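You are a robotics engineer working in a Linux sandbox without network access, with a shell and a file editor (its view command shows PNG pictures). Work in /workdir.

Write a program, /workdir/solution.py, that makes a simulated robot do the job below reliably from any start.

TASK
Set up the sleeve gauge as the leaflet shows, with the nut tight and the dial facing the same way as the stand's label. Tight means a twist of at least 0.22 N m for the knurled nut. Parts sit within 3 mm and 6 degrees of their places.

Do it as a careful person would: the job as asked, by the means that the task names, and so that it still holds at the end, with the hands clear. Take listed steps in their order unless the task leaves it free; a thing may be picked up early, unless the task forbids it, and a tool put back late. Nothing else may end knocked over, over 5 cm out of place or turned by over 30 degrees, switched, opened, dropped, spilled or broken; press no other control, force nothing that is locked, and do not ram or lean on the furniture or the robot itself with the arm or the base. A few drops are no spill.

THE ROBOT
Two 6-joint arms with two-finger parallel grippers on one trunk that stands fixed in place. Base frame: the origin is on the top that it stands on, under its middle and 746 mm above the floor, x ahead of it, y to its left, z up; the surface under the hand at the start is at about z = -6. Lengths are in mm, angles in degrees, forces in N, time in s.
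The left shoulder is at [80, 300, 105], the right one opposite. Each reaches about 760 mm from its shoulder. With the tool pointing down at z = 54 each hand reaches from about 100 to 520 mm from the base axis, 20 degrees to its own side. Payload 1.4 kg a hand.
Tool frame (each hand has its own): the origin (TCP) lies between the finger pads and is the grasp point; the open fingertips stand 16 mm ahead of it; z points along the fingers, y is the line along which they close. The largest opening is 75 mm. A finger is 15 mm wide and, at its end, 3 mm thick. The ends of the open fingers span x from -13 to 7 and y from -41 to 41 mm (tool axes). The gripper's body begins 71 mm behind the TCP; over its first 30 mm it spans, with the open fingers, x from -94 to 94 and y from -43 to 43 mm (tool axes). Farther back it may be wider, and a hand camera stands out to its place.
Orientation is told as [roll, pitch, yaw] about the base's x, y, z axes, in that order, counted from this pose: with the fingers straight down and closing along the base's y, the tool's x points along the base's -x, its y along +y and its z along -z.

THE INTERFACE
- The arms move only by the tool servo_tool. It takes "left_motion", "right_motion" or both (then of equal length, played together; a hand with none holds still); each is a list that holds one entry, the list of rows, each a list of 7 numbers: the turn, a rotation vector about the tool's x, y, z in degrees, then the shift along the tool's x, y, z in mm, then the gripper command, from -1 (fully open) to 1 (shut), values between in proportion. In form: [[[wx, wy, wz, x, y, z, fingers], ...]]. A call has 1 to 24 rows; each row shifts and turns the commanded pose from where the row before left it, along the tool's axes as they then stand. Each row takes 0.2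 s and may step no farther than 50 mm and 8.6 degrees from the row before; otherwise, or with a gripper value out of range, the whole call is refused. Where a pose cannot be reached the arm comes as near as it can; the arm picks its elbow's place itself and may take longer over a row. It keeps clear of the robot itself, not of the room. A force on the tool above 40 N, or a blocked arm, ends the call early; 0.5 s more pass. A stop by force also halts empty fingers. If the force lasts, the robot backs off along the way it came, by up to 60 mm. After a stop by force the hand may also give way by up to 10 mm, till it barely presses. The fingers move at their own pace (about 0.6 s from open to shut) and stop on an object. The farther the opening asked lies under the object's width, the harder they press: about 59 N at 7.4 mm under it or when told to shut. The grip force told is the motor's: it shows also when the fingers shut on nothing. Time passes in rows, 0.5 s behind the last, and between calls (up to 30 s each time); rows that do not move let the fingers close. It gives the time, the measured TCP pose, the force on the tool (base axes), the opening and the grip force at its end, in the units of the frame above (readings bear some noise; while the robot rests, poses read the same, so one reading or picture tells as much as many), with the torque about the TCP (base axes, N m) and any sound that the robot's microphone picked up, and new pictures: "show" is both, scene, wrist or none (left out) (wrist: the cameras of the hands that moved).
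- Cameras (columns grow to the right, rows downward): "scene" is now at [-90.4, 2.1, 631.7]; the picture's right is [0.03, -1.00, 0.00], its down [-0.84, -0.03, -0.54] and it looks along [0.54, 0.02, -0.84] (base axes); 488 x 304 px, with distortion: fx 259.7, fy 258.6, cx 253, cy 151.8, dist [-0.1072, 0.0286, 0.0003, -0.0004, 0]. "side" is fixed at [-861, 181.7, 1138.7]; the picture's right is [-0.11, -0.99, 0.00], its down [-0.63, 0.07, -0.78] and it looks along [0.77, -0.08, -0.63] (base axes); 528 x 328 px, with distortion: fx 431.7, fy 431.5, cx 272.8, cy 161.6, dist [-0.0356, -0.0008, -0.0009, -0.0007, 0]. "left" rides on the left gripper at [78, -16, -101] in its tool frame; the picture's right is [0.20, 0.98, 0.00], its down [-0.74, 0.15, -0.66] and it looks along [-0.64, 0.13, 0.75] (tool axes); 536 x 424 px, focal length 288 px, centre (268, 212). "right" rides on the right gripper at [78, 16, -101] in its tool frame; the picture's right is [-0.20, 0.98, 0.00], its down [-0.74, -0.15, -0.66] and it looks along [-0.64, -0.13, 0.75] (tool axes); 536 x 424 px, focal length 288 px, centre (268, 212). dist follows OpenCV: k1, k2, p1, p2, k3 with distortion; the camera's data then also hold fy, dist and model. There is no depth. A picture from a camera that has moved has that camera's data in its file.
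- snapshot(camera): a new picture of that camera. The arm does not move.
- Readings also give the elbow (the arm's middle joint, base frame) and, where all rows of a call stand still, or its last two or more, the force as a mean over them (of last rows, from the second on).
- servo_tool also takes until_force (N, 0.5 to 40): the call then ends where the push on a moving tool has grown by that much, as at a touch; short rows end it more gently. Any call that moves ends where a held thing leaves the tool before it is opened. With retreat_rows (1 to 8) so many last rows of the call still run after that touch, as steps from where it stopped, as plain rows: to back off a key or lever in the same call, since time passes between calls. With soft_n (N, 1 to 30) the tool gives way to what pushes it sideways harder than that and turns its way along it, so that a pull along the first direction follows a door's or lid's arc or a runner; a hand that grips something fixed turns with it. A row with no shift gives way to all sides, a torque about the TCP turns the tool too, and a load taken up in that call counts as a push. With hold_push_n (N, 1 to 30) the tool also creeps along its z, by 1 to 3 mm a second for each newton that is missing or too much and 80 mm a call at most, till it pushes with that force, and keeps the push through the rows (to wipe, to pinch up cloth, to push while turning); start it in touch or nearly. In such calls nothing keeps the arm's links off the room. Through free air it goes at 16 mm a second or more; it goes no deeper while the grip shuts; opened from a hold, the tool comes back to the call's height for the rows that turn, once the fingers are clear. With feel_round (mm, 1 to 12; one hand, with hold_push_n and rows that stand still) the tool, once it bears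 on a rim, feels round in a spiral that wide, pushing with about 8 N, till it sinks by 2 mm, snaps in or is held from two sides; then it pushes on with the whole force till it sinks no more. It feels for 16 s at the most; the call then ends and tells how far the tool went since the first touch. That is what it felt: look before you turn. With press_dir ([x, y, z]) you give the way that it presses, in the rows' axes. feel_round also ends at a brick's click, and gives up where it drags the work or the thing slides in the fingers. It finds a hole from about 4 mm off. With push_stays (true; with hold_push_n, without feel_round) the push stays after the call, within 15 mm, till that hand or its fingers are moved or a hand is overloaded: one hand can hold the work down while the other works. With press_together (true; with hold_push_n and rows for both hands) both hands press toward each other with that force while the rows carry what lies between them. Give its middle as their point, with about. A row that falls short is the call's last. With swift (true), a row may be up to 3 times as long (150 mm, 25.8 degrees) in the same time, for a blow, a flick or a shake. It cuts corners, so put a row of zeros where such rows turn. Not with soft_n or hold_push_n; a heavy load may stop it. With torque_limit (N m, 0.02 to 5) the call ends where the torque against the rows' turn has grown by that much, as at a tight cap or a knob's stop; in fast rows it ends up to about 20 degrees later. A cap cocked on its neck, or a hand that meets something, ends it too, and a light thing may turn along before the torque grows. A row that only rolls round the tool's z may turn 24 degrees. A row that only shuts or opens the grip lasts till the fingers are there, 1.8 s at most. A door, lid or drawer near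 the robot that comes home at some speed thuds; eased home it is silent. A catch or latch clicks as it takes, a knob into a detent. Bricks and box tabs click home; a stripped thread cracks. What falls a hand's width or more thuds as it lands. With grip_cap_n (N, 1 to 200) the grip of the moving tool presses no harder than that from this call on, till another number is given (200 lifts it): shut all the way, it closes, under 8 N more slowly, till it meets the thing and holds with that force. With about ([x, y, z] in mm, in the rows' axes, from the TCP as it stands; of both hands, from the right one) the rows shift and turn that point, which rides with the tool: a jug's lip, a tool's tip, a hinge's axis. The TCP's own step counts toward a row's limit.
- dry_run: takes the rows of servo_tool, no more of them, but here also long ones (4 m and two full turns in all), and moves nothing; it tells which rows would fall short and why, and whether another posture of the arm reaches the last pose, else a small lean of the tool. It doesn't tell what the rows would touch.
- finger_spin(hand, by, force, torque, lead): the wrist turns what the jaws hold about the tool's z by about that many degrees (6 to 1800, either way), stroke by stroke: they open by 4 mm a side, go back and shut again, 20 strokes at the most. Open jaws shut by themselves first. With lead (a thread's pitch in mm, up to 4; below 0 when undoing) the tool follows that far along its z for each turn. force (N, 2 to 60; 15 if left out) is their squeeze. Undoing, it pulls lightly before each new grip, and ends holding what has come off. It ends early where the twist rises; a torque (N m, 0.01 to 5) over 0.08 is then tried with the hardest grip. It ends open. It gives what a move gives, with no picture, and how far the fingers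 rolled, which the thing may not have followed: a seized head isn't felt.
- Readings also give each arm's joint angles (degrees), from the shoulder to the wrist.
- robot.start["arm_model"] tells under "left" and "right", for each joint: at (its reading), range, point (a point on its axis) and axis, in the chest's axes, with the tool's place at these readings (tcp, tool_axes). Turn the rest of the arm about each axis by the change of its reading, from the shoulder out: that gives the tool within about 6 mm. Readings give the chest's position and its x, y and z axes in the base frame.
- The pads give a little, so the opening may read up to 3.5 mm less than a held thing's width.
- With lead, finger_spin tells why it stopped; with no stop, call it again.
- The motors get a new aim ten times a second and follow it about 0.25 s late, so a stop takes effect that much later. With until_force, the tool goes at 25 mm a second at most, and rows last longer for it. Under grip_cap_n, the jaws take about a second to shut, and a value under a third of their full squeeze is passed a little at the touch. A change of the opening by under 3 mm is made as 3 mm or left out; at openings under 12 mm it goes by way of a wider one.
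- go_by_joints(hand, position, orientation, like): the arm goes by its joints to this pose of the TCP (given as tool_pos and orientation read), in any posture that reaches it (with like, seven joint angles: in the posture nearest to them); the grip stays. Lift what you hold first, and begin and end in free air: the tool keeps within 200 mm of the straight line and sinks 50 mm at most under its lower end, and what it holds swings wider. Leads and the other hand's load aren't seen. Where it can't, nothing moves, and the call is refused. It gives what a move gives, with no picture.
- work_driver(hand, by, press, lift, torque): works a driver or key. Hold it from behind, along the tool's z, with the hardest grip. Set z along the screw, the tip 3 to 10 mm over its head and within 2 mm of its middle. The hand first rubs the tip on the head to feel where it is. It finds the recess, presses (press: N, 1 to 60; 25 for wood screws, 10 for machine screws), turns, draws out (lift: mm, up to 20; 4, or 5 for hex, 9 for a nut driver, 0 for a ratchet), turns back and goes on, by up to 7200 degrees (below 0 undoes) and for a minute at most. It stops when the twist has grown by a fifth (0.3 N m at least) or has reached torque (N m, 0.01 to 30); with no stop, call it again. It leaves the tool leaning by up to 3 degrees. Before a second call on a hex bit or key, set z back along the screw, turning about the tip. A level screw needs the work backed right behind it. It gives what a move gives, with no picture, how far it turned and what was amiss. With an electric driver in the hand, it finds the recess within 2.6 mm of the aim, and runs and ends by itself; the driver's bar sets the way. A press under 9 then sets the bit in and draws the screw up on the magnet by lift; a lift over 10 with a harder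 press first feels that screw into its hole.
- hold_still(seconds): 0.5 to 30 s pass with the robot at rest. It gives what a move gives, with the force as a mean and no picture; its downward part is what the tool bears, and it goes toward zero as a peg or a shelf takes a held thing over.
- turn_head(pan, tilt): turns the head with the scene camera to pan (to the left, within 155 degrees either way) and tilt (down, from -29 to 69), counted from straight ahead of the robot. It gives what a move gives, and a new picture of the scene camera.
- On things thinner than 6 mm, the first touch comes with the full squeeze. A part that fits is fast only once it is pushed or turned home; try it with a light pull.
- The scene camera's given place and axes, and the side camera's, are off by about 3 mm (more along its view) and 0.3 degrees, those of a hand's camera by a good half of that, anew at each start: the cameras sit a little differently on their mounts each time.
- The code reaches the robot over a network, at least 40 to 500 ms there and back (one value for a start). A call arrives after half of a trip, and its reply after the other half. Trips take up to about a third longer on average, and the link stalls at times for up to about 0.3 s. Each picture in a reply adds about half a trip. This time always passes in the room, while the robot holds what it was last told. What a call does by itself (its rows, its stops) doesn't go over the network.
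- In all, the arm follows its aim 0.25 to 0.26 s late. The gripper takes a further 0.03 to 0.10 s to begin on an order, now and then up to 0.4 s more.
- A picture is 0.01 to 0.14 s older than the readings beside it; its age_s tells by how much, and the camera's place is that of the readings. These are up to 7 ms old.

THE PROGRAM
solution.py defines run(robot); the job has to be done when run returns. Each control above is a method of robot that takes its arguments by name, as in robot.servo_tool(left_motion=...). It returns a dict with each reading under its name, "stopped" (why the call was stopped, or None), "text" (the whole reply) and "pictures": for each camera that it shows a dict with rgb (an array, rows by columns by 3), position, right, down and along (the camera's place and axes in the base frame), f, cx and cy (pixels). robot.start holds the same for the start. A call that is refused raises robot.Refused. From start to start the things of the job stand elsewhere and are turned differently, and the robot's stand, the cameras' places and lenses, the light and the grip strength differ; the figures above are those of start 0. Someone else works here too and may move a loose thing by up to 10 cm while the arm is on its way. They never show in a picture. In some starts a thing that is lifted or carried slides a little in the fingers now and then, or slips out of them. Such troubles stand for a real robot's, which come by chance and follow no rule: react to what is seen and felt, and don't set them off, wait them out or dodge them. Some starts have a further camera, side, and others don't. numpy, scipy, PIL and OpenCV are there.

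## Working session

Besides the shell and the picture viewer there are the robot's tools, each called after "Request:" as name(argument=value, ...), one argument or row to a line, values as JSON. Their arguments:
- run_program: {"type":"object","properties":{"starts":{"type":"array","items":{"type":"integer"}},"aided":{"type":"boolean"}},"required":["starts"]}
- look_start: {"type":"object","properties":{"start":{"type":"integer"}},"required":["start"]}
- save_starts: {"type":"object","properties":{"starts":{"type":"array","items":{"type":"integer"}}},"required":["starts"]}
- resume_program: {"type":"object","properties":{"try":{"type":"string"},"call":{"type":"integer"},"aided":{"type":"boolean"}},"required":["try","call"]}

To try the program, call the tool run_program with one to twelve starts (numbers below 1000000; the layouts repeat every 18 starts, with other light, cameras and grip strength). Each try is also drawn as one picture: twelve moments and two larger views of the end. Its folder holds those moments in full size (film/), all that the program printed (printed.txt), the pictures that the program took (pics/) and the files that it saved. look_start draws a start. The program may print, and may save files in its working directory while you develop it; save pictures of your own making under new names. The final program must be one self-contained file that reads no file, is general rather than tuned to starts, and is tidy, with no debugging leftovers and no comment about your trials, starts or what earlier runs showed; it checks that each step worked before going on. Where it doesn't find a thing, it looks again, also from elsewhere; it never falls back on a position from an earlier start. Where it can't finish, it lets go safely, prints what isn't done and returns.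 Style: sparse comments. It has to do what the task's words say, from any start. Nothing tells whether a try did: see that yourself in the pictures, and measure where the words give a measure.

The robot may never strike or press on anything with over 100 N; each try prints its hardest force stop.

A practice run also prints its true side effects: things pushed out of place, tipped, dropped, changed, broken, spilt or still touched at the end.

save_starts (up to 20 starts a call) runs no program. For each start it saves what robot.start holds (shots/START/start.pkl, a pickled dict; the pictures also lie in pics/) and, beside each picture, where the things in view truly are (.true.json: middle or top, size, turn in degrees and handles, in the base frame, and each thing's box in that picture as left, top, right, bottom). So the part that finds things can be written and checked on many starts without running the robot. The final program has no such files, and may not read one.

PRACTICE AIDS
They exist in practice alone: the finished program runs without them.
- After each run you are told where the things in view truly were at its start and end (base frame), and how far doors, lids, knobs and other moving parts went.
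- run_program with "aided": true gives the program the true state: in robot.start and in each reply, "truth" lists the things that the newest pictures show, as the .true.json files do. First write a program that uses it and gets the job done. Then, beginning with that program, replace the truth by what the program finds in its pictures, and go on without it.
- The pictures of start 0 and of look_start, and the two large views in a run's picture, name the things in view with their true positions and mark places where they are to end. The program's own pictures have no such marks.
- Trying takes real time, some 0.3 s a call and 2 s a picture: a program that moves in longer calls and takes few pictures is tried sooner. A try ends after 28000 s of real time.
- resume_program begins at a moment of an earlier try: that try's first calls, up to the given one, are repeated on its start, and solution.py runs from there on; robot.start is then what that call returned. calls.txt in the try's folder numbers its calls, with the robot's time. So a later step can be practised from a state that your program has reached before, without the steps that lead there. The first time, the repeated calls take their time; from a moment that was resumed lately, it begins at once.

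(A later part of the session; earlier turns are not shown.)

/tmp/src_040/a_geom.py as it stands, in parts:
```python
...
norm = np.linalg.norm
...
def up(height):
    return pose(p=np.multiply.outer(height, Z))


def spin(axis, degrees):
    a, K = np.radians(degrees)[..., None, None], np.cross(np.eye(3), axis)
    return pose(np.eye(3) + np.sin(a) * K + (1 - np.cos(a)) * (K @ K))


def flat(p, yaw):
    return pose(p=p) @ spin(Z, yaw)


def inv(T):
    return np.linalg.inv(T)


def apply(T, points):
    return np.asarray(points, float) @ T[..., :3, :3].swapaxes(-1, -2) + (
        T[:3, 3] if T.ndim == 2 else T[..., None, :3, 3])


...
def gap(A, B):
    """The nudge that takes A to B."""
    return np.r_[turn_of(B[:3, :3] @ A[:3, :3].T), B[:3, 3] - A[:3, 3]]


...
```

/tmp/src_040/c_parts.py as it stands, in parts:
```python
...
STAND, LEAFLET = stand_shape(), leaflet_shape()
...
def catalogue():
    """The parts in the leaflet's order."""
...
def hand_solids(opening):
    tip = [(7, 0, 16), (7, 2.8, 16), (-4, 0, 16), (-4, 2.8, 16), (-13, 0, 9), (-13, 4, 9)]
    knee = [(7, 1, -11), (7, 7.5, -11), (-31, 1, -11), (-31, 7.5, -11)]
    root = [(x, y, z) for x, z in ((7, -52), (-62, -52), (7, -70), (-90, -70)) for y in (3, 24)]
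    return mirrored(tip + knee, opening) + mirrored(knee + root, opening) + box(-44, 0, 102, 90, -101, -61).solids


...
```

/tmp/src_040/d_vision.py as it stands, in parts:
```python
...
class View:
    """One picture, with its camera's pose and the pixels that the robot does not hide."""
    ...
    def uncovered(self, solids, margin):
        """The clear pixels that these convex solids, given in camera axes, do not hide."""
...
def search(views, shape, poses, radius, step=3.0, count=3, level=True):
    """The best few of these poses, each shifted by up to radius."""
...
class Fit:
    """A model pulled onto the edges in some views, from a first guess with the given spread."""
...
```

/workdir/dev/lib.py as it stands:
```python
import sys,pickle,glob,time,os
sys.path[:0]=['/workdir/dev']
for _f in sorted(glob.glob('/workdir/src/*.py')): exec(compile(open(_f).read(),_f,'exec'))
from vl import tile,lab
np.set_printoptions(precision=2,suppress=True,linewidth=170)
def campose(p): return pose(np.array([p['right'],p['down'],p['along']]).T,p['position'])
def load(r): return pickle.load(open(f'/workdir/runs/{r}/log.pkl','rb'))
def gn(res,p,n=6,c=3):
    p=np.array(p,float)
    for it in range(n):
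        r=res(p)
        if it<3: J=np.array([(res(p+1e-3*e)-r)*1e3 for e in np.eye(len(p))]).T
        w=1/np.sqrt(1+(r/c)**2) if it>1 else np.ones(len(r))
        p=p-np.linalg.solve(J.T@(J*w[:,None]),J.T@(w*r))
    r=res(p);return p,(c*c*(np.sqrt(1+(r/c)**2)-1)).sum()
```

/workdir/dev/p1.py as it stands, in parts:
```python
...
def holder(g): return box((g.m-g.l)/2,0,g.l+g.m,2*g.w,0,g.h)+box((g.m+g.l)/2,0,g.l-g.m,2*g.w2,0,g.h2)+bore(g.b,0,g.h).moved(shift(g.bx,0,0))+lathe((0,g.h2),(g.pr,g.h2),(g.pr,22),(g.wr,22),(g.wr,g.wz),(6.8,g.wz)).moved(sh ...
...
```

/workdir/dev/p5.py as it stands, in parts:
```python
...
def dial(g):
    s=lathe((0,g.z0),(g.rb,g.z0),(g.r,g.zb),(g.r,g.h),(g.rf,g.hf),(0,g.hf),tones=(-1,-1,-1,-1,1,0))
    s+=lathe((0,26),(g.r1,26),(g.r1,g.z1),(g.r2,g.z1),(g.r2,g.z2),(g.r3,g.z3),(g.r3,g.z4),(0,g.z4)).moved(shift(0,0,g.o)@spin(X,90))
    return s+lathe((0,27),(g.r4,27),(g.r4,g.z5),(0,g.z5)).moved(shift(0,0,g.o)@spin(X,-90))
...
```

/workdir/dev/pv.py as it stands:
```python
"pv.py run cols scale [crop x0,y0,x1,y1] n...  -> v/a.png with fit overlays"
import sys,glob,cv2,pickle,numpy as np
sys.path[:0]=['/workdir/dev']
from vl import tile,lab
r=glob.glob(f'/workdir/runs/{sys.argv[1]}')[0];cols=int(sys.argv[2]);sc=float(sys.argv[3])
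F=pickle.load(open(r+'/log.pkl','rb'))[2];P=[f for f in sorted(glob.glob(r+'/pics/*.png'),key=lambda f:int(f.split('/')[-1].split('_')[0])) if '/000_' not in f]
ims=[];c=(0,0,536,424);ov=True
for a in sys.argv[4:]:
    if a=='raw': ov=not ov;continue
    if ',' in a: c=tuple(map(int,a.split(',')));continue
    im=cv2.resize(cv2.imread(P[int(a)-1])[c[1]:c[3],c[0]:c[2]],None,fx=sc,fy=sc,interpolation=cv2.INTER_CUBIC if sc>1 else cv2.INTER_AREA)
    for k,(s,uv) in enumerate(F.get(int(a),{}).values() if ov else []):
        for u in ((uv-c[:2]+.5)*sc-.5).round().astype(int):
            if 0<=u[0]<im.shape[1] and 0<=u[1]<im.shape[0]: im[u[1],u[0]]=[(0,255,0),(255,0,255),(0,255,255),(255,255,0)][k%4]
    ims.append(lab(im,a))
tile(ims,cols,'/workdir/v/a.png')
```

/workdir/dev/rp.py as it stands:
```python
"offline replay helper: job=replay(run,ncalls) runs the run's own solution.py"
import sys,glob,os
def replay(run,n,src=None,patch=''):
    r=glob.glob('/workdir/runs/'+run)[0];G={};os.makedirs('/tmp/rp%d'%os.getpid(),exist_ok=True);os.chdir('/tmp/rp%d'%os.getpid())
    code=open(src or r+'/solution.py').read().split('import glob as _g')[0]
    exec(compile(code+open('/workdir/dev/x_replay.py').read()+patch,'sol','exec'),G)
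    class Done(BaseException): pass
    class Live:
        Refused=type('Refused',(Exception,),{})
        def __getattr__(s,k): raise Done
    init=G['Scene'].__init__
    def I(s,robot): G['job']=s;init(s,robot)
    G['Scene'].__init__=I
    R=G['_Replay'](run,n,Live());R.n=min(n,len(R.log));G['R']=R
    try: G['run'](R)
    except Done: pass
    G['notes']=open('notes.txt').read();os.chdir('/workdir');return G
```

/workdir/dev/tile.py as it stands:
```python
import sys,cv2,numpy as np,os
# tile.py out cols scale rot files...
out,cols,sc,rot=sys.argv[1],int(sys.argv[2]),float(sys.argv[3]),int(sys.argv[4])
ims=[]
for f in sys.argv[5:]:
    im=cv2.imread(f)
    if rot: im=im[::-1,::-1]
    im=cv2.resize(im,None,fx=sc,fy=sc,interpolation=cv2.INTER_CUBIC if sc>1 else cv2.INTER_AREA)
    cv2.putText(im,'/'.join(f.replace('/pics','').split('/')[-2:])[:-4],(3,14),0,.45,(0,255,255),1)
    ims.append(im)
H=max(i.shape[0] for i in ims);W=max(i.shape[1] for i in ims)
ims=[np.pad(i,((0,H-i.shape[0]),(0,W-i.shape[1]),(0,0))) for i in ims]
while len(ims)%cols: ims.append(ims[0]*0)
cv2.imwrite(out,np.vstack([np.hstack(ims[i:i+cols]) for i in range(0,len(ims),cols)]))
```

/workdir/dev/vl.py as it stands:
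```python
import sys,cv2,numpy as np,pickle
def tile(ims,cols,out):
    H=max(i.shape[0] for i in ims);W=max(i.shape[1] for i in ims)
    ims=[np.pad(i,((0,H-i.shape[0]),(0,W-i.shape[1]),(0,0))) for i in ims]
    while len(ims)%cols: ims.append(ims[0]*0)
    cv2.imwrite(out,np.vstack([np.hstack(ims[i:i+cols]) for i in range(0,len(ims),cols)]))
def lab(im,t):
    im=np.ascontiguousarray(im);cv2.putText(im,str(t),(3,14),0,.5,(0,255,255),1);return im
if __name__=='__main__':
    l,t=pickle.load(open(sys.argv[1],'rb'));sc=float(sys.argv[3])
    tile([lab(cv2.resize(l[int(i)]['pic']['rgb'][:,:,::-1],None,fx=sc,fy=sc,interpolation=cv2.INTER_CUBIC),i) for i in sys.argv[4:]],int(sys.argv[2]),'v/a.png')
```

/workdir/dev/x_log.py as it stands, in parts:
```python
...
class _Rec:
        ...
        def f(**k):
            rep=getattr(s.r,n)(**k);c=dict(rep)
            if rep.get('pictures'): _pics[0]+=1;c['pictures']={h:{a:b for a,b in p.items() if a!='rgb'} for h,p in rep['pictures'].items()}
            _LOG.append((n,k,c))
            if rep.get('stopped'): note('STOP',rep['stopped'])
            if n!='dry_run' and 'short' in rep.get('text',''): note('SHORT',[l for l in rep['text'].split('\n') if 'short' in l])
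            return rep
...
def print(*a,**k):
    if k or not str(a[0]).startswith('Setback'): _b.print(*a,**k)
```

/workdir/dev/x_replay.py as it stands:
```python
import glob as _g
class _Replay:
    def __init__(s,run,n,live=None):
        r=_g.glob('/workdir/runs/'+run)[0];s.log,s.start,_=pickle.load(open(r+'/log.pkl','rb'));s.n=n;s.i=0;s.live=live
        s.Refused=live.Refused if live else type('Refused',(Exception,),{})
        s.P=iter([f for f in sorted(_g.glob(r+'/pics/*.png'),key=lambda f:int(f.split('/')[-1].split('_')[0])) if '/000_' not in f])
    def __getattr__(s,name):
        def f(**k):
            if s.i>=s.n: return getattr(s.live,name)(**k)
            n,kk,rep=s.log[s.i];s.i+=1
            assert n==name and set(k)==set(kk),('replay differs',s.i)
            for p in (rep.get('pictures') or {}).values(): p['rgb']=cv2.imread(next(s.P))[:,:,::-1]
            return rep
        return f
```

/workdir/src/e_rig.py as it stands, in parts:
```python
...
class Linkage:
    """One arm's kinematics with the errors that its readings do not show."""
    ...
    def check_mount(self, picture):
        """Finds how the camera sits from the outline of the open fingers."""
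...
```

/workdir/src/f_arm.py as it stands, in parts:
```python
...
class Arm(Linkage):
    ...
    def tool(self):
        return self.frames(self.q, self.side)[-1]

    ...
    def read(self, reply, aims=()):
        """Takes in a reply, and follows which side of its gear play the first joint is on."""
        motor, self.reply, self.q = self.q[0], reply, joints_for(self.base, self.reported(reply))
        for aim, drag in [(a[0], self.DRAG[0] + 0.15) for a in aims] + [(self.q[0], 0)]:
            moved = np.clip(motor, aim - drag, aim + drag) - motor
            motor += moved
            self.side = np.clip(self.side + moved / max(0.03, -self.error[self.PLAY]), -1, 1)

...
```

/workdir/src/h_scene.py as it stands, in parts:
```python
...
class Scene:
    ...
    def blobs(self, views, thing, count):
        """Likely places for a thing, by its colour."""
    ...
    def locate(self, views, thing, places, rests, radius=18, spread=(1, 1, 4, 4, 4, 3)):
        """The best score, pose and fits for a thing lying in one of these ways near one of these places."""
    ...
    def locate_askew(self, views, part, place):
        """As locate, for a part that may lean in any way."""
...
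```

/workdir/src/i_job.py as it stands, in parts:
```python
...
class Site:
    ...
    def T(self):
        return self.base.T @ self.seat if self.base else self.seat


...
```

View /workdir/v/a.png

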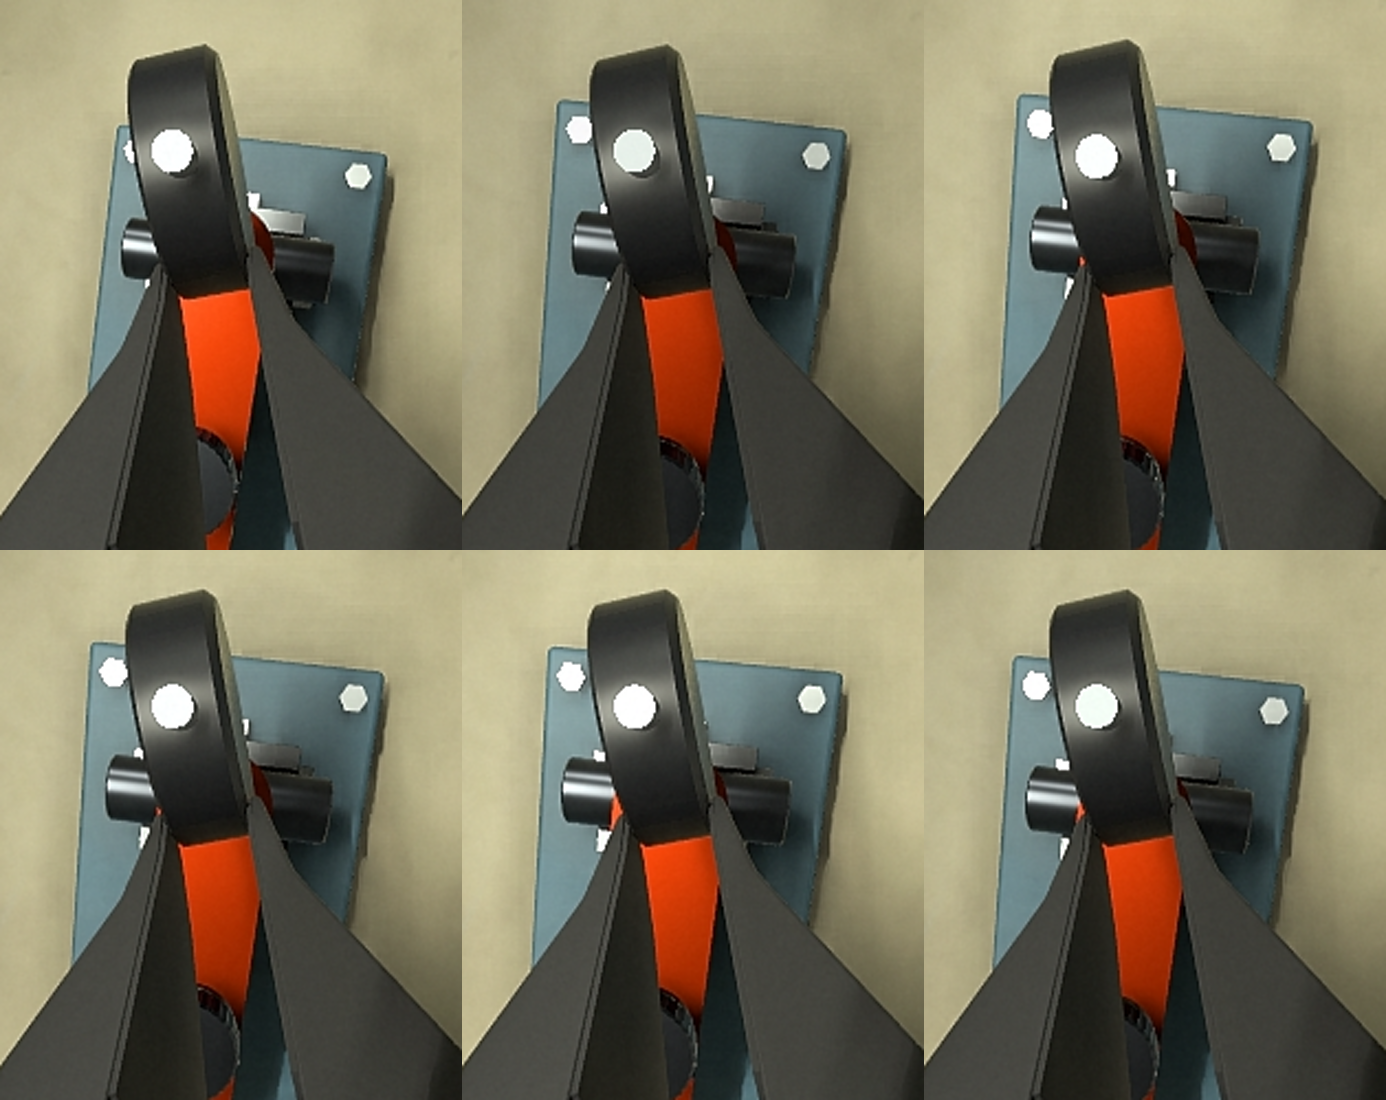

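```bash
cd /workdir && cat > dev/k1.py <<'E'
exec(open('/workdir/dev/lib.py').read())
import json
def note(*a):pass
log,start,_=load('042_start319')
L=Linkage('right',start);L.check_mount(start['pictures']['right'])
P=catalogue();vee,sleeve,spacer,beam,washer,nut,dial=P
def view(r,n):
    p=json.load(open(f'/workdir/runs/{r}/pics/{n}_right.json'));p['rgb']=cv2.imread(f'/workdir/runs/{r}/pics/{n}_right.png')[:,:,::-1]
    v=View(p);v.clear=v.uncovered([apply(inv(L.camera),s) for s in hand_solids(17.5)],3);v.T=up(5)@v.T@inv(L.mount)@L.camera;return v
S0=flat((269,-10,22),-82)
fs=sorted(int(f.split('/')[-1].split('_')[0]) for f in glob.glob('/workdir/runs/042_start319/pics/*.png') if '/000_' not in f)
for r,ns in (('041_start319',(969,982,1012,1025,1057,1070,1102,1115)),('042_start319',fs[109:111])):
  for n in ns:
    v=view(r,n);tool=v.T@inv(L.camera)
    D=max((Fit([v],dial.shape,tool@inv(dial.grasps[g]),[3,3,3,3,3,3],[],12) for g in (190,191,192,193,194)),key=lambda f:f.score)
    oth=[(dial.shape,D.T)]
    g=search([v],STAND,[S0@spin(Z,a) for a in range(-6,7,2)],30,2)
    S=max((Fit([v],STAND,T,[3,3,3,8,8,8],oth+[(p.shape,T@p.seat) for p in P[:6]],12) for _,T in g),key=lambda f:f.score)
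    R=inv(S.T)@D.T
    print(n,round(S.score,2),S.count,round(D.score,2),'tip',apply(R,[0,-55,0])-[-50,0,67],'axis',R[:3,1],'centre',R[:3,3], 'hold',gap(inv(dial.grasps[192]),inv(tool)@D.T))
E
OMP_NUM_THREADS=1 timeout 500 python dev/k1.py
```

```text
969 0.46 216 0.35 tip [20.25  0.71  6.47] axis [ 0.07 -0.04  1.  ] centre [-25.82  -1.3  128.29] hold [ 4.87 -1.68 -2.93  1.45  0.22  2.94]
982 0.68 216 0.32 tip [-6.41  7.04  6.33] axis [0.11 0.02 0.99] centre [-50.17   7.95 127.96] hold [ 5.38 13.61 -8.1   2.33  2.56  2.88]
1012 0.68 224 0.36 tip [4.45 6.47 1.65] axis [-0.    0.06  1.  ] centre [-45.62   9.52 123.57] hold [ 4.34  7.56 -1.27  1.03 -0.18  1.05]
1025 0.67 230 0.35 tip [8.89 0.92 5.16] axis [-0.05  0.07  1.  ] centre [-43.66   4.65 126.97] hold [ 3.8   5.48  5.52  1.12 -2.71 -0.39]
1057 0.68 223 0.33 tip [5.8  4.81 5.53] axis [-0.    0.01  1.  ] centre [-44.27   5.45 127.53] hold [ 6.3   6.88 -2.62  2.46  0.89 -1.77]
1070 0.67 224 0.42 tip [12.72 -5.45  8.84] axis [-0.06  0.14  0.99] centre [-40.79   2.21 130.19] hold [ 6.67  3.95 11.73  2.12 -5.1  -2.54]
1102 0.68 212 0.33 tip [19.72  1.9   5.53] axis [-0.23  0.07  0.97] centre [-43.2    5.57 125.87] hold [ 5.82 -7.14  6.93  1.52 -3.77 -0.24]
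1115 0.68 212 0.33 tip [16.98  1.17  5.86] axis [-0.24  0.05  0.97] centre [-46.24   4.08 126.17] hold [ 6.03 -6.77  6.55  1.48 -3.68 -0.06]
908 0.75 203 0.9 tip [ 5.6   0.68 15.99] axis [-0.03 -0.01  1.  ] centre [-45.95   0.24 137.97] hold [-0.42 -1.24  0.42  1.34 -0.46 -0.57]
920 0.8 171 0.93 tip [1.07 0.2  8.94] axis [-0.    0.02  1.  ] centre [-49.18   1.21 130.93] hold [-0.51 -1.23  0.17  1.24 -0.41 -0.42]
```

```bash
cd /workdir && sed -i 's/for g in (190,191,192,193,194))/for g in range(180,202))/' dev/k1.py && OMP_NUM_THREADS=1 timeout 500 python dev/k1.py; python dev/pv.py 042_start319 4 1.6 150,20,380,300 108 109 110 111
```

```text
969 0.63 192 0.38 tip [ 7.42  7.79 25.78] axis [0.13 0.06 0.99] centre [-35.34  10.99 147.21] hold [-94.9   -2.61 149.93   5.43   1.56  -6.4 ]
982 0.68 218 0.38 tip [-29.13  -7.    16.08] axis [0.55 0.23 0.8 ] centre [-49.1    5.89 127.32] hold [ 5.9  43.51 -1.31  1.65  0.23  3.16]
1012 0.68 224 0.38 tip [-26.35  -4.09   9.77] axis [0.55 0.25 0.8 ] centre [-46.15   9.44 120.69] hold [ 5.26 43.45 -1.2   0.08 -0.11  3.81]
1025 0.67 230 0.35 tip [8.89 0.92 5.16] axis [-0.05  0.07  1.  ] centre [-43.66   4.65 126.97] hold [ 3.8   5.48  5.52  1.12 -2.71 -0.39]
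1057 0.68 223 0.35 tip [-26.89  -5.99   9.19] axis [0.59 0.19 0.79] centre [-44.71   4.26 119.6 ] hold [ 4.14 44.58 -0.54 -0.75 -0.58  5.44]
1070 0.67 224 0.42 tip [12.72 -5.45  8.84] axis [-0.06  0.14  0.99] centre [-40.79   2.21 130.19] hold [ 6.67  3.95 11.73  2.12 -5.1  -2.54]
1102 0.68 211 0.36 tip [-32.69  -6.22  14.18] axis [0.6  0.25 0.76] centre [-49.7    7.32 123.05] hold [ 5.54 45.44 -0.32  4.96 -0.36  5.21]
1115 0.68 211 0.34 tip [9.61 3.4  5.09] axis [-0.11  0.03  0.99] centre [-46.3    5.05 126.74] hold [ 103.36    8.37 -143.06    1.56   -2.71   -0.63]
908 0.75 203 0.9 tip [ 5.6   0.68 15.99] axis [-0.03 -0.01  1.  ] centre [-45.95   0.24 137.97] hold [-0.42 -1.24  0.42  1.34 -0.46 -0.57]
920 0.8 171 0.93 tip [1.07 0.2  8.94] axis [-0.    0.02  1.  ] centre [-49.18   1.21 130.93] hold [-0.51 -1.23  0.17  1.24 -0.41 -0.42]
```

View /workdir/v/a.png

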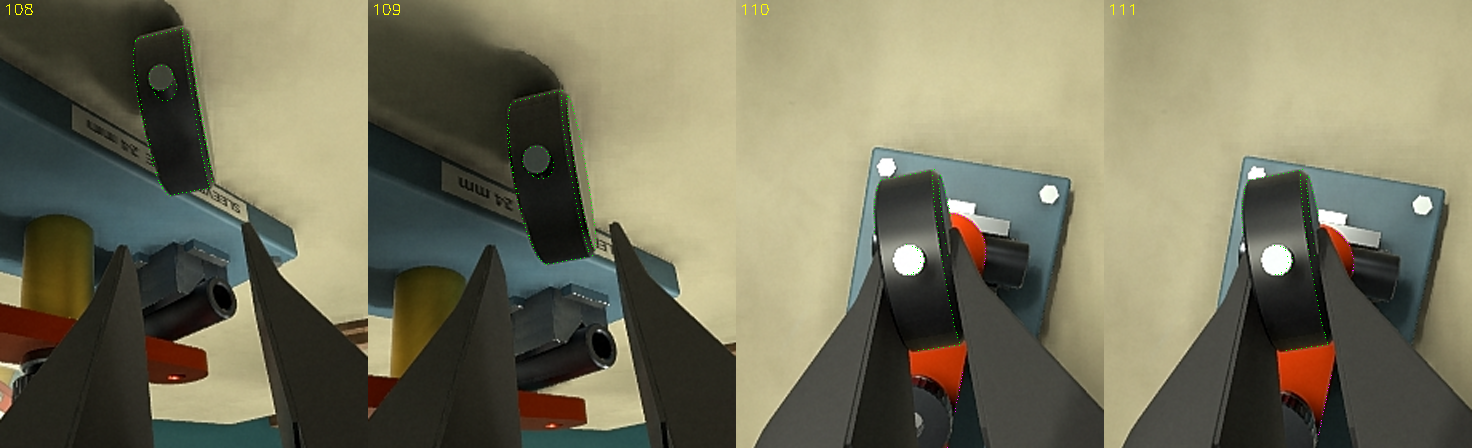

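```bash
cd /workdir && cat > dev/k2.py <<'E'
import glob,re,collections,numpy as np
A=collections.defaultdict(list)
for f in sorted(glob.glob('runs/0[2-9]*/notes.txt')):
    if f[5:8]<'026': continue
    for l in open(f):
        m=re.search(r'\[\d+/(\d+)\]\s+hold (.*?) (\d\.\d\d) n(\d+)',l)
        if m:
            s=re.search(r'SLID (\S+) (.*)',l)
            A[m[2]].append((float(s[1]) if s else float(m[3]),int(m[4]),f.split('/')[1],m[1],s and re.sub(' +',' ',s[2])))
for k,v in A.items():
    print(k,len(v),np.percentile([a[0] for a in v],[0,2,10,50,90]).round(2),sorted(v,key=lambda a:a[0])[:4]);print('   slid',[a for a in v if a[4]])
E
python dev/k2.py; ls runs/041_start323/pics/*.png | sed 's/.*\///; s/.png//' | sort -n | tail -n +85 | head -50 | tr '\n' ' '
```

```text
vee block 118 [0.49 0.52 0.56 0.64 0.7 ] [(0.49, 79, '027_start52', '30', None), (0.51, 240, '026_start25', '28', None), (0.52, 242, '026_start25', '29', None), (0.52, 243, '026_start25', '30', None)]
   slid []
sleeve 115 [0.39 0.45 0.49 0.57 0.66] [(0.39, 146, '040_start212', '40', None), (0.43, 139, '029_start50', '52', None), (0.45, 138, '029_start43', '36', None), (0.45, 146, '040_start212', '39', None)]
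   slid []
spacer 121 [0.53 0.56 0.58 0.63 0.68] [(0.53, 137, '026_start33', '41', None), (0.54, 143, '029_start50', '60', None), (0.56, 139, '026_start33', '42', None), (0.56, 143, '029_start50', '59', None)]
   slid [(0.65, 143, '028_start40', '52', '[-0.3 -0.4 0.3 0.5 -0.1 5.3]')]
gauge arm 120 [0.58 0.6  0.65 0.74 0.79] [(0.58, 183, '042_start341', '53', None), (0.59, 239, '040_start203', '53', None), (0.6, 243, '030_start43', '58', None), (0.61, 238, '040_start203', '54', None)]
   slid [(0.79, 178, '040_start210', '78', '[-0.3 -6.1 0. 0.1 -0.2 0.9]')]
washer 112 [0.44 0.48 0.51 0.6  0.67] [(0.44, 87, '038_start55', '71', None), (0.44, 87, '039_start55', '71', None), (0.48, 93, '027_start49', '74', None), (0.48, 90, '038_start58', '75', None)]
   slid []
nut 119 [0.42 0.45 0.51 0.63 0.71] [(0.42, 123, '026_start33', '76', None), (0.42, 126, '028_start39', '76', None), (0.44, 122, '026_start33', '75', None), (0.46, 129, '028_start39', '75', None)]
   slid [(0.46, 127, '030_start43', '76', '[-0.8 -7.9 0.1 0.7 -0.2 0.8]')]
dial 182 [0.42 0.45 0.5  0.68 0.88] [(0.42, 236, '029_start45', '94', None), (0.43, 127, '027_start49', '117', None), (0.44, 135, '026_start31', '103', None), (0.44, 127, '027_start49', '118', None)]
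   slid []
554_left 557_left 565_right 568_right 571_right 575_right 578_right 581_right 584_right 588_right 592_right 596_right 603_left 606_left 609_left 612_left 615_left 620_left 625_left 629_left 632_left 637_left 640_left 645_left 650_left 654_left 657_left 660_left 663_left 666_left 669_left 672_left 677_left 680_left 683_left 686_left 693_right 696_right 699_right 703_right 706_right 709_right 712_right 717_right 720_right 724_right 731_left 734_left 737_left 741_left 
```

```bash
cd /workdir/runs/041_start323/pics; L=$(ls *.png | sort -n | tail -n +66 | head -30); echo $L; python ../../../dev/tile.py /workdir/v/a.png 6 0.48 0 $L
```

```text
426_right.png 445_right.png 449_right.png 452_right.png 462_right.png 464_right.png 475_right.png 486_right.png 509_right.png 515_right.png 518_right.png 522_right.png 526_right.png 530_right.png 538_left.png 541_left.png 544_left.png 548_left.png 551_left.png 554_left.png 557_left.png 565_right.png 568_right.png 571_right.png 575_right.png 578_right.png 581_right.png 584_right.png 588_right.png 592_right.png
```

View /workdir/v/a.png

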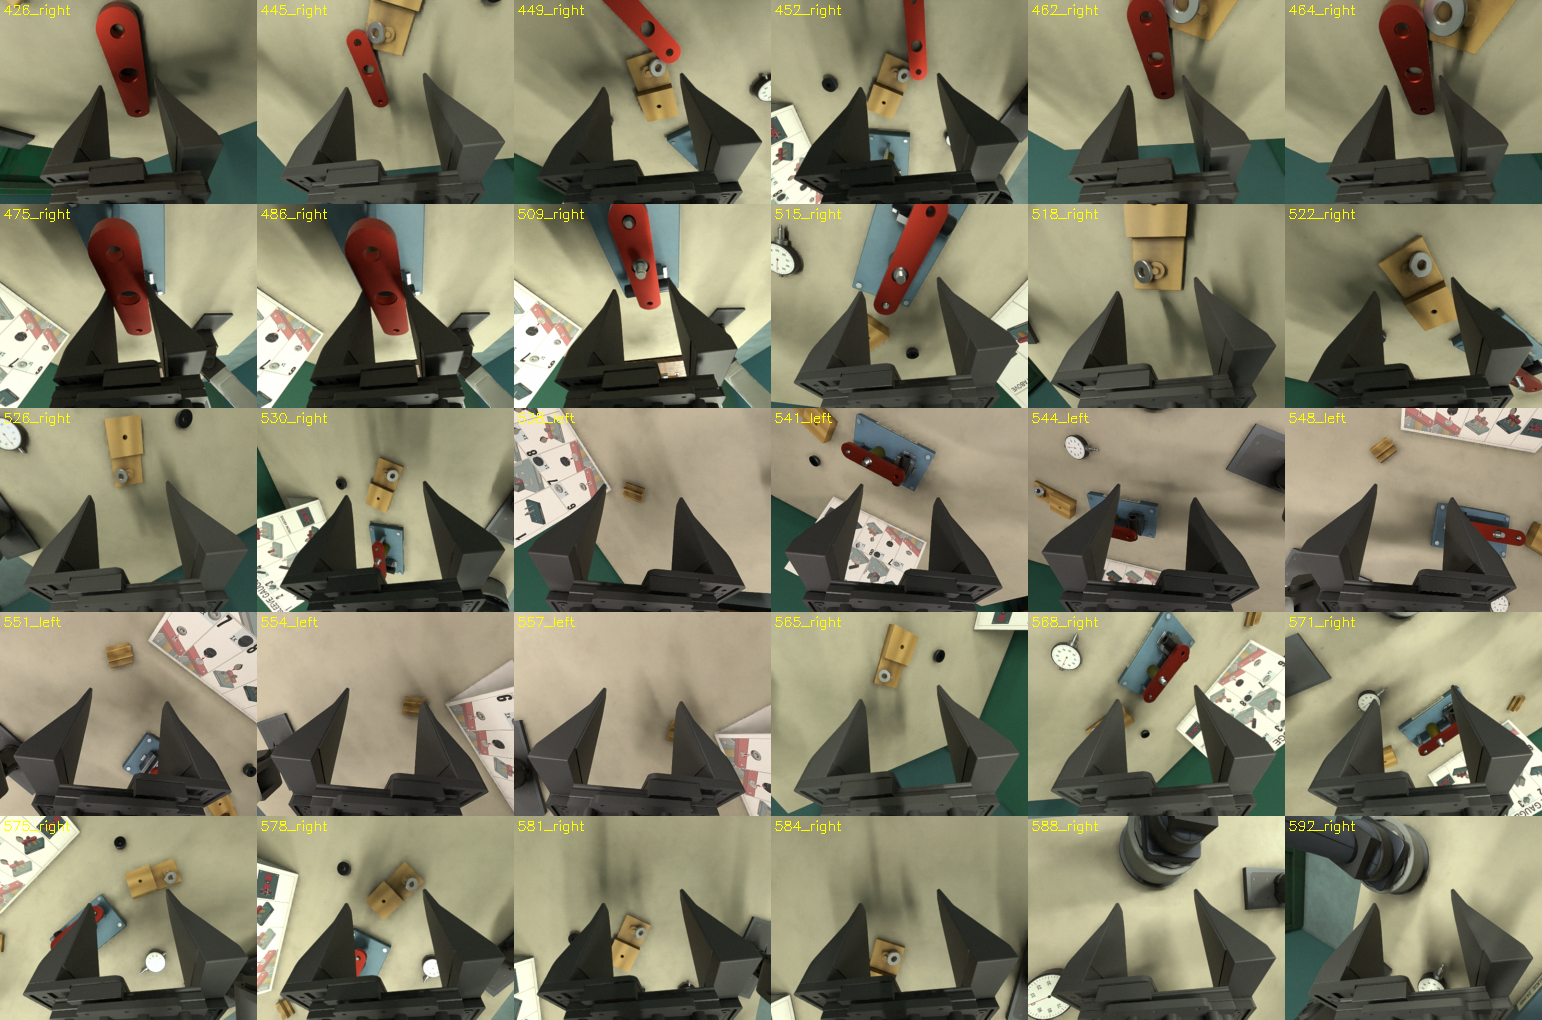

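```bash
cd /workdir/runs/041_start323/pics; L=$(ls *.png | sort -n | tail -n +94 | head -19; ls *.png | sort -n | tail -n 11); echo $L; python ../../../dev/tile.py /workdir/v/a.png 6 0.48 0 $L
```

```text
588_right.png 592_right.png 596_right.png 603_left.png 606_left.png 609_left.png 612_left.png 615_left.png 620_left.png 625_left.png 629_left.png 632_left.png 637_left.png 640_left.png 645_left.png 650_left.png 654_left.png 657_left.png 660_left.png 1044_right.png 1048_right.png 1051_right.png 1054_right.png 1057_right.png 1061_right.png 1064_right.png 1068_right.png 1073_right.png 1076_right.png 1079_right.png
```

View /workdir/v/a.png

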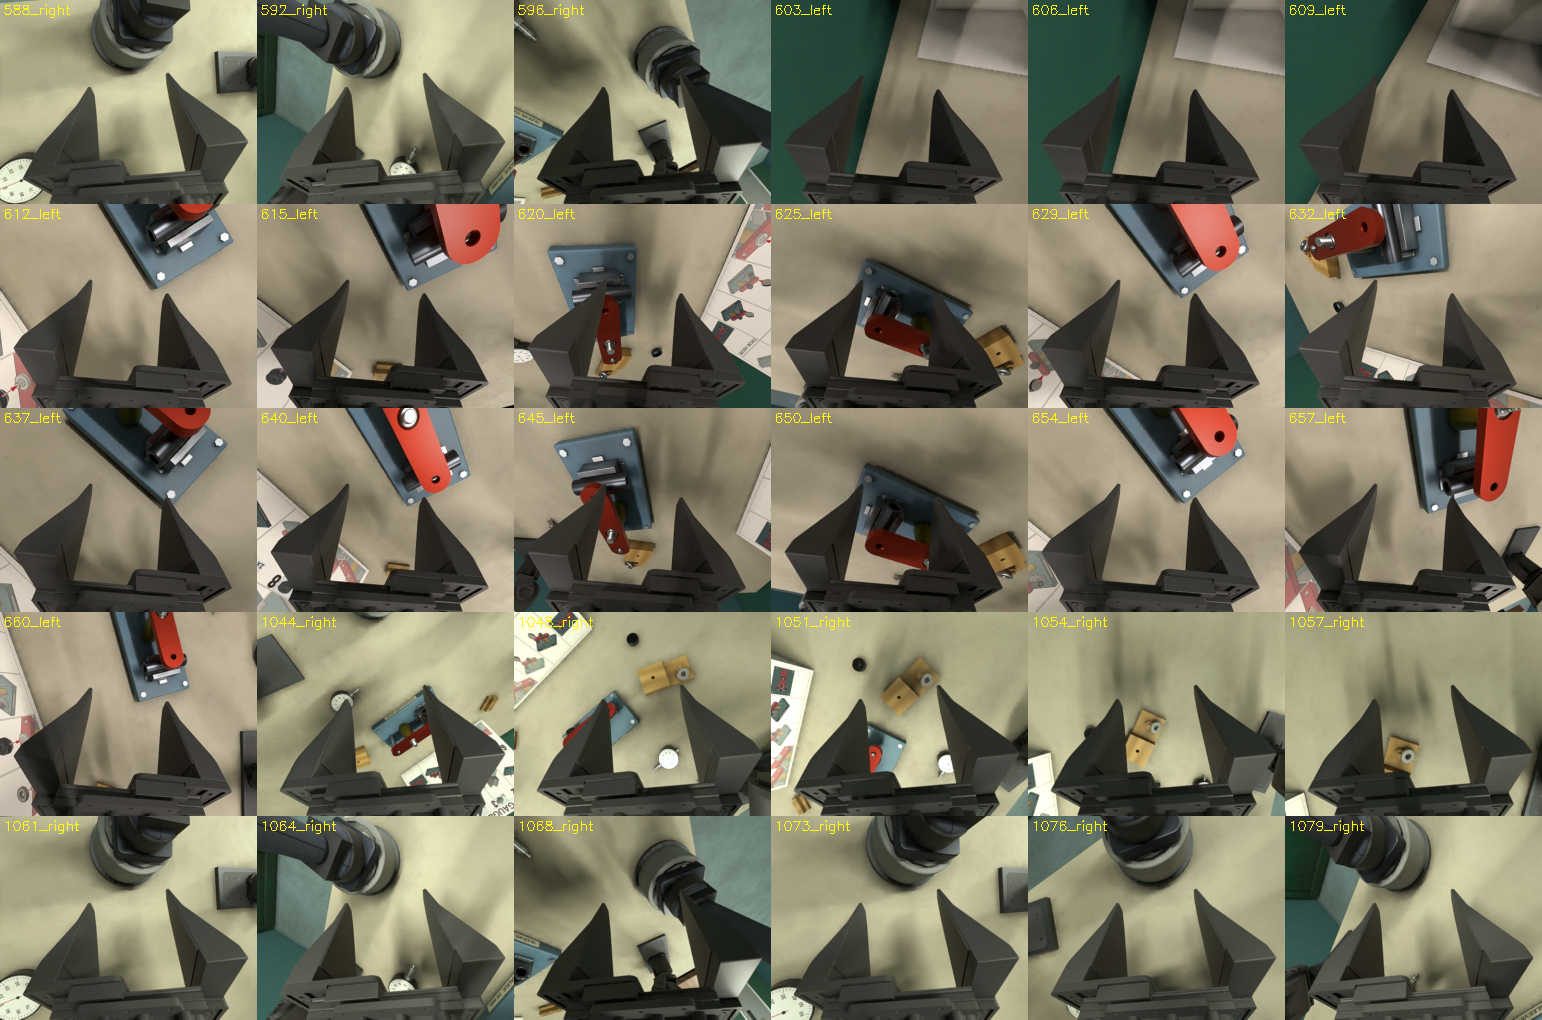

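```bash
cd /workdir && cat dev/tr.py; cat > dev/k3.py <<'E'
import glob,pickle,numpy as np,re
for f in sorted(glob.glob('runs/0[2-9]*/log.pkl')):
    if f[5:8]<'024': continue
    log,st,_=pickle.load(open(f,'rb'))
    if 'truth' not in st: continue
    z0=[t['centre'][2] for t in st['truth'] if t['name']=='vee block'];z0=z0[0]-15 if z0 else -4
    notes=open(f.replace('log.pkl','notes.txt')).read()
    plans=[(int(a),b) for a,b in re.findall(r'\[(\d+)/\d+\]\s+plan (.*?) (?:left|right)',notes)]
    for i,(n,k,r) in enumerate(log):
        if 'left the tool' in (r.get('stopped') or ''):
            part=[b for a,b in plans if a<=i][-1];h='left' if 'left hand' in r['stopped'] else 'right'
            g=lambda rr:[t for t in rr.get('truth',[]) if part in t['name'] and 'rest' not in t['name'] and 'holder' not in t['name']]
            after=[g(x[2])[0] for x in log[i+3:] if x[2].get('pictures') and g(x[2])][:1]
            p=np.array(r[h+'_tool_pos'])
            if after: c=np.array(after[0]['centre']);print(f.split('/')[1][:3]+'/'+f.split('start')[1].split('/')[0],part[:6],'from z',round(p[2]-z0),'d',round(np.linalg.norm((c-p)[:2])),'z',round(c[2]-z0),end='; ')
E
python dev/k3.py
```

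```text
"tr.py RUN name from to: true track"
import pickle,sys
L=pickle.load(open(f'runs/{sys.argv[1]}/log.pkl','rb'))[0];last=None
for i in range(int(sys.argv[3]),int(sys.argv[4])+1):
    c=L[i-1][2];t=[(*map(int,x['centre']),int(x['yaw']),x.get('tilt')) for x in c.get('truth',[]) if sys.argv[2] in x['name']]
    if t and t!=last: print(i,*t,c.get('left_gripper_width'),c.get('right_gripper_width'),end=' | ');last=t
024/16 vee bl from z 77 d 10 z 15; 024/16 spacer from z 96 d 42 z 17; 024/8 vee bl from z 76 d 9 z 15; 025/19 vee bl from z 156 d 8 z 15; 025/19 dial from z 64 d 41 z 9; 027/52 vee bl from z 78 d 35 z 15; 028/36 spacer from z 100 d 56 z 17; 028/40 vee bl from z 80 d 3 z 15; 028/41 vee bl from z 96 d 9 z 15; 028/41 dial from z 67 d 16 z 9; 029/43 spacer from z 181 d 120 z 17; 029/46 spacer from z 168 d 191 z 17; 029/46 gauge  from z 68 d 23 z 6; 030/45 gauge  from z 70 d 21 z 6; 030/46 gauge  from z 143 d 77 z 6; 030/46 nut from z 72 d 20 z 18; 030/46 dial from z 75 d 17 z 9; 037/169 vee bl from z 67 d 6 z 37; 037/63 dial from z 157 d 28 z 9; 038/55 gauge  from z 61 d 125 z 6; 038/58 vee bl from z 89 d 18 z 15; 038/58 spacer from z 168 d 139 z 27; 038/63 vee bl from z 75 d 77 z 15; 038/63 dial from z 145 d 64 z 9; 038/63 dial from z 78 d 5 z 9; 039/55 gauge  from z 61 d 125 z 6; 040/203 nut from z 69 d 6 z 9; 040/210 vee bl from z 70 d 44 z 15; 040/210 dial from z 76 d 8 z 9; 040/212 nut from z 69 d 50 z 9; 040/212 nut from z 129 d 84 z 9; 042/337 spacer from z 98 d 31 z 17; 042/337 spacer from z 88 d 8 z 17; 
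```

```bash
cd /workdir && dev/n 042_start323 | grep -E "== (washer|nut)"; dev/n 042_start319 | grep -E "hold dial" | head -1; cat > dev/fk.py <<'E'
"views from a run without log, placed with the calibration of a replayed run of the same start"
import json,cv2,numpy as np,glob,pickle,sys
sys.path.insert(0,'/workdir/dev')
from rp import replay
def fake(G,run,n,width=75):
    f=glob.glob(f'/workdir/runs/{run}/pics/{n:03d}_*.png')[0];job=G['job'];arm=job.arms['right' in f]
    p=json.load(open(f[:-3]+'json'));p['rgb']=cv2.imread(f)[:,:,::-1]
    arm.q=G['joints_for'](arm.base,G['camera_pose'](p)@G['inv'](arm.mount));arm.side=0;arm.picture=lambda:p
    arm.reply=dict(arm.reply);arm.reply[arm.hand+'_gripper_width']=width
    return G['HandView'](arm)
def renew(G):
    "puts the current sources' methods and functions into a replayed job"
    import ast
    for c in ast.parse(''.join(open(f).read() for f in sorted(glob.glob('/workdir/src/*.py')))).body:
        if isinstance(c,ast.FunctionDef) and c.name!='run': exec(ast.unparse(c),G)
        if isinstance(c,ast.ClassDef):
            for m in c.body:
                if isinstance(m,ast.FunctionDef) and not m.decorator_list and m.name!='__init__':
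                    L={};exec(ast.unparse(m),G,L);setattr(G[c.name],m.name,L[m.name])
    G['note']=print;G['fine']=lambda *a:0
E
cat > dev/k4.py <<'E'
from fk import *
import time
G=replay('042_start323',int(sys.argv[1]));renew(G);job=G['job'];w=job.washer;print(w.T[:3,3],job.holder.T[:3,3])
for ns,place in (((518,522,526),w.T[:3,3]),):
    V=[fake(G,'041_start323',n) for n in ns]
    print(job.locate(V[:2],w,[place*[1,1,0]],w.rests,24)[0]);t=time.time();print(job.locate_askew(V,w,place)[0],time.time()-t)
S=[fake(G,'041_start323',n) for n in (538,541,544,548,551,554,557,565,568,571,575,578,581,584)]
B=job.blobs(S,w,8);print(B)
w.T=None
for ns,b in zip(((588,592,596),(603,606,609),(612,615,620)),B):
    V=[fake(G,'041_start323',n) for n in ns];place=b+[0,0,20]
    print(job.locate_askew(V,w,place)[0])
E
```

```text
[412/65] == washer
[463/73] == nut
[846/110] hold dial 0.90 n111 [-0.4 -0.2 0 0.1 -0.6 -0.9]
```

```bash
cd /workdir && OMP_NUM_THREADS=1 timeout 550 python dev/k4.py 412
```

```text
[ 381.5 -280.7   25. ] [ 387.4 -240.4    0. ]
    washer [ 364. -281.   25.] 4 match joint 0.40 n 2 = 0.39
    washer [ 366. -275.    3.] 0 match joint 0.00 n 2 = 0.00
0.39405222175727395
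    askew washer [ 364.3 -281.    24.9] [ 0.5  0.1 -0.8] 0.6256807248183859 0.6459297198549805
0.6459297198549805 2.876797676086426
[[744. 288.   0.]
 [732. 333.   0.]
 [ 45. -12.   0.]
 [717. 378.   0.]
 [711. 414.   0.]
 [741. -93.   0.]
 [384.  81.   0.]
 [666. 366.   0.]]
    askew washer [712. 256. -12.] [-0.7  0.3  0.6] 0.0 0.0
0.0
    askew washer [756.  362.7  14.1] [-0.8 -0.2 -0.6] 0.3934117798325915 0.34774662266154877
0.34774662266154877
    askew washer [ 13. -44. -12.] [ 0.3 -0.4  0.9] 0.0 0.0
0.0
```

```bash
cd /workdir && cat > dev/k5.py <<'E'
import glob,re,collections,numpy as np
A=collections.defaultdict(list);out=[]
for f in sorted(glob.glob('runs/0[2-9]*/notes.txt')):
    if f[5:8]<'026': continue
    last={}
    for l in open(f):
        m=re.match(r'\[(\d+)/\d+\]\s+(.*?) \[.*match joint .* = (\S+)',l)
        if m: last[m[2]]=max(last.get(m[2],(0,0)),(int(m[1]),float(m[3])))
        m=re.match(r'\[(\d+)/\d+\]\s+askew (.*?) \[.* (\S+)$',l.strip())
        if m:
            out.append(f'{m[2][:3]} {last[m[2]][1]:.2f}/{float(m[3]):.2f}')
            if float(m[3])>last[m[2]][1]+.08: last.pop(m[2])
        m=re.match(r'\[(\d+)/\d+\]\s+plan (.*?) (left|right)',l)
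        if m and m[2] in last: A[m[2]].append(last.pop(m[2])[1])
for k,v in A.items(): print(k,len(v),np.percentile(v,[0,3,10,25,50,90]).round(2))
print('; '.join(sorted(out)))
E
python dev/k5.py
```

```text
Traceback (most recent call last):
  File "/workdir/dev/k5.py", line 11, in <module>
    out.append(f'{m[2][:3]} {last[m[2]][1]:.2f}/{float(m[3]):.2f}')
                             ~~~~^^^^^^
KeyError: 'dial'
```

```bash
cd /workdir && sed -i 's/{last\[m\[2\]\]\[1\]:.2f}/{last.setdefault(m[2],(0,0))[1]:.2f}/' dev/k5.py && python dev/k5.py
```

```text
Traceback (most recent call last):
  File "/workdir/dev/k5.py", line 11, in <module>
    out.append(f'{m[2][:3]} {last.setdefault(m[2],(0,0))[1]:.2f}/{float(m[3]):.2f}')
                                                                  ~~~~~^^^^^^
ValueError: could not convert string to float: 'np.float64(0.5032214007576632))'
```

```bash
cd /workdir && sed -i 's/        m=re.match(r.\\\[(\\d+)\/\\d+\\\]\\s+askew (.\*?) \\\[.\* (\\S+)\$.,l.strip())/        m=re.match(r"\\[(\\d+)\/\\d+\\]\\s+askew (.*?) \\[.* ([\\d.]+)$",l.strip())/' dev/k5.py && python dev/k5.py
```

```text
vee block 35 [0.39 0.39 0.45 0.49 0.59 0.69]
sleeve 32 [0.55 0.58 0.64 0.69 0.73 0.79]
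spacer 37 [0.47 0.52 0.59 0.65 0.67 0.71]
gauge arm 45 [0.66 0.69 0.73 0.77 0.8  0.83]
washer 32 [0.48 0.56 0.59 0.61 0.62 0.69]
nut 37 [0.47 0.48 0.48 0.51 0.59 0.65]
dial 53 [0.48 0.5  0.52 0.58 0.68 0.76]
dia 0.00/0.25; dia 0.00/0.27; dia 0.00/0.66; dia 0.00/0.70; dia 0.00/0.72; dia 0.00/0.73; dia 0.02/0.28; dia 0.02/0.67; dia 0.02/0.68; dia 0.03/0.13; dia 0.03/0.32; dia 0.03/0.36; dia 0.03/0.50; dia 0.03/0.63; dia 0.03/0.66; dia 0.04/0.06; dia 0.04/0.17; dia 0.04/0.18; dia 0.04/0.18; dia 0.04/0.19; dia 0.04/0.23; dia 0.05/0.17; dia 0.05/0.19; dia 0.05/0.21; dia 0.05/0.28; dia 0.05/0.47; dia 0.06/0.05; dia 0.06/0.17; dia 0.06/0.26; dia 0.07/0.33; dia 0.08/0.20; dia 0.09/0.73; dia 0.10/0.22; dia 0.11/0.30; dia 0.12/0.25; dia 0.12/0.26; dia 0.12/0.58; dia 0.12/0.68; dia 0.13/0.22; dia 0.13/0.26; dia 0.13/0.70; dia 0.14/0.19; dia 0.14/0.21; dia 0.14/0.21; dia 0.14/0.26; dia 0.14/0.29; dia 0.14/0.62; dia 0.15/0.22; dia 0.15/0.23; dia 0.15/0.63; dia 0.18/0.68; dia 0.35/0.38; dia 0.36/0.36; dia 0.36/0.39; dia 0.36/0.39; dia 0.36/0.39; dia 0.36/0.40; dia 0.37/0.39; dia 0.37/0.40; dia 0.38/0.39; dia 0.51/0.29; dia 0.59/0.05; dia 0.59/0.40; dia 0.74/0.39; gau 0.00/0.17; gau 0.03/0.13; gau 0.03/0.13; gau 0.85/0.80; nut 0.00/0.06; nut 0.07/0.27; nut 0.48/0.33; nut 0.66/0.60; sle 0.02/0.04; sle 0.17/0.13; sle 0.23/0.25; sle 0.60/0.77; spa 0.00/0.06; spa 0.51/0.08; spa 0.62/0.73; vee 0.01/0.07; vee 0.03/0.05; vee 0.03/0.08; vee 0.06/0.05; vee 0.16/0.30; vee 0.30/0.45; vee 0.52/0.35; vee 0.58/0.62; was 0.01/0.35; was 0.02/0.66; was 0.05/0.17; was 0.10/0.27
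```

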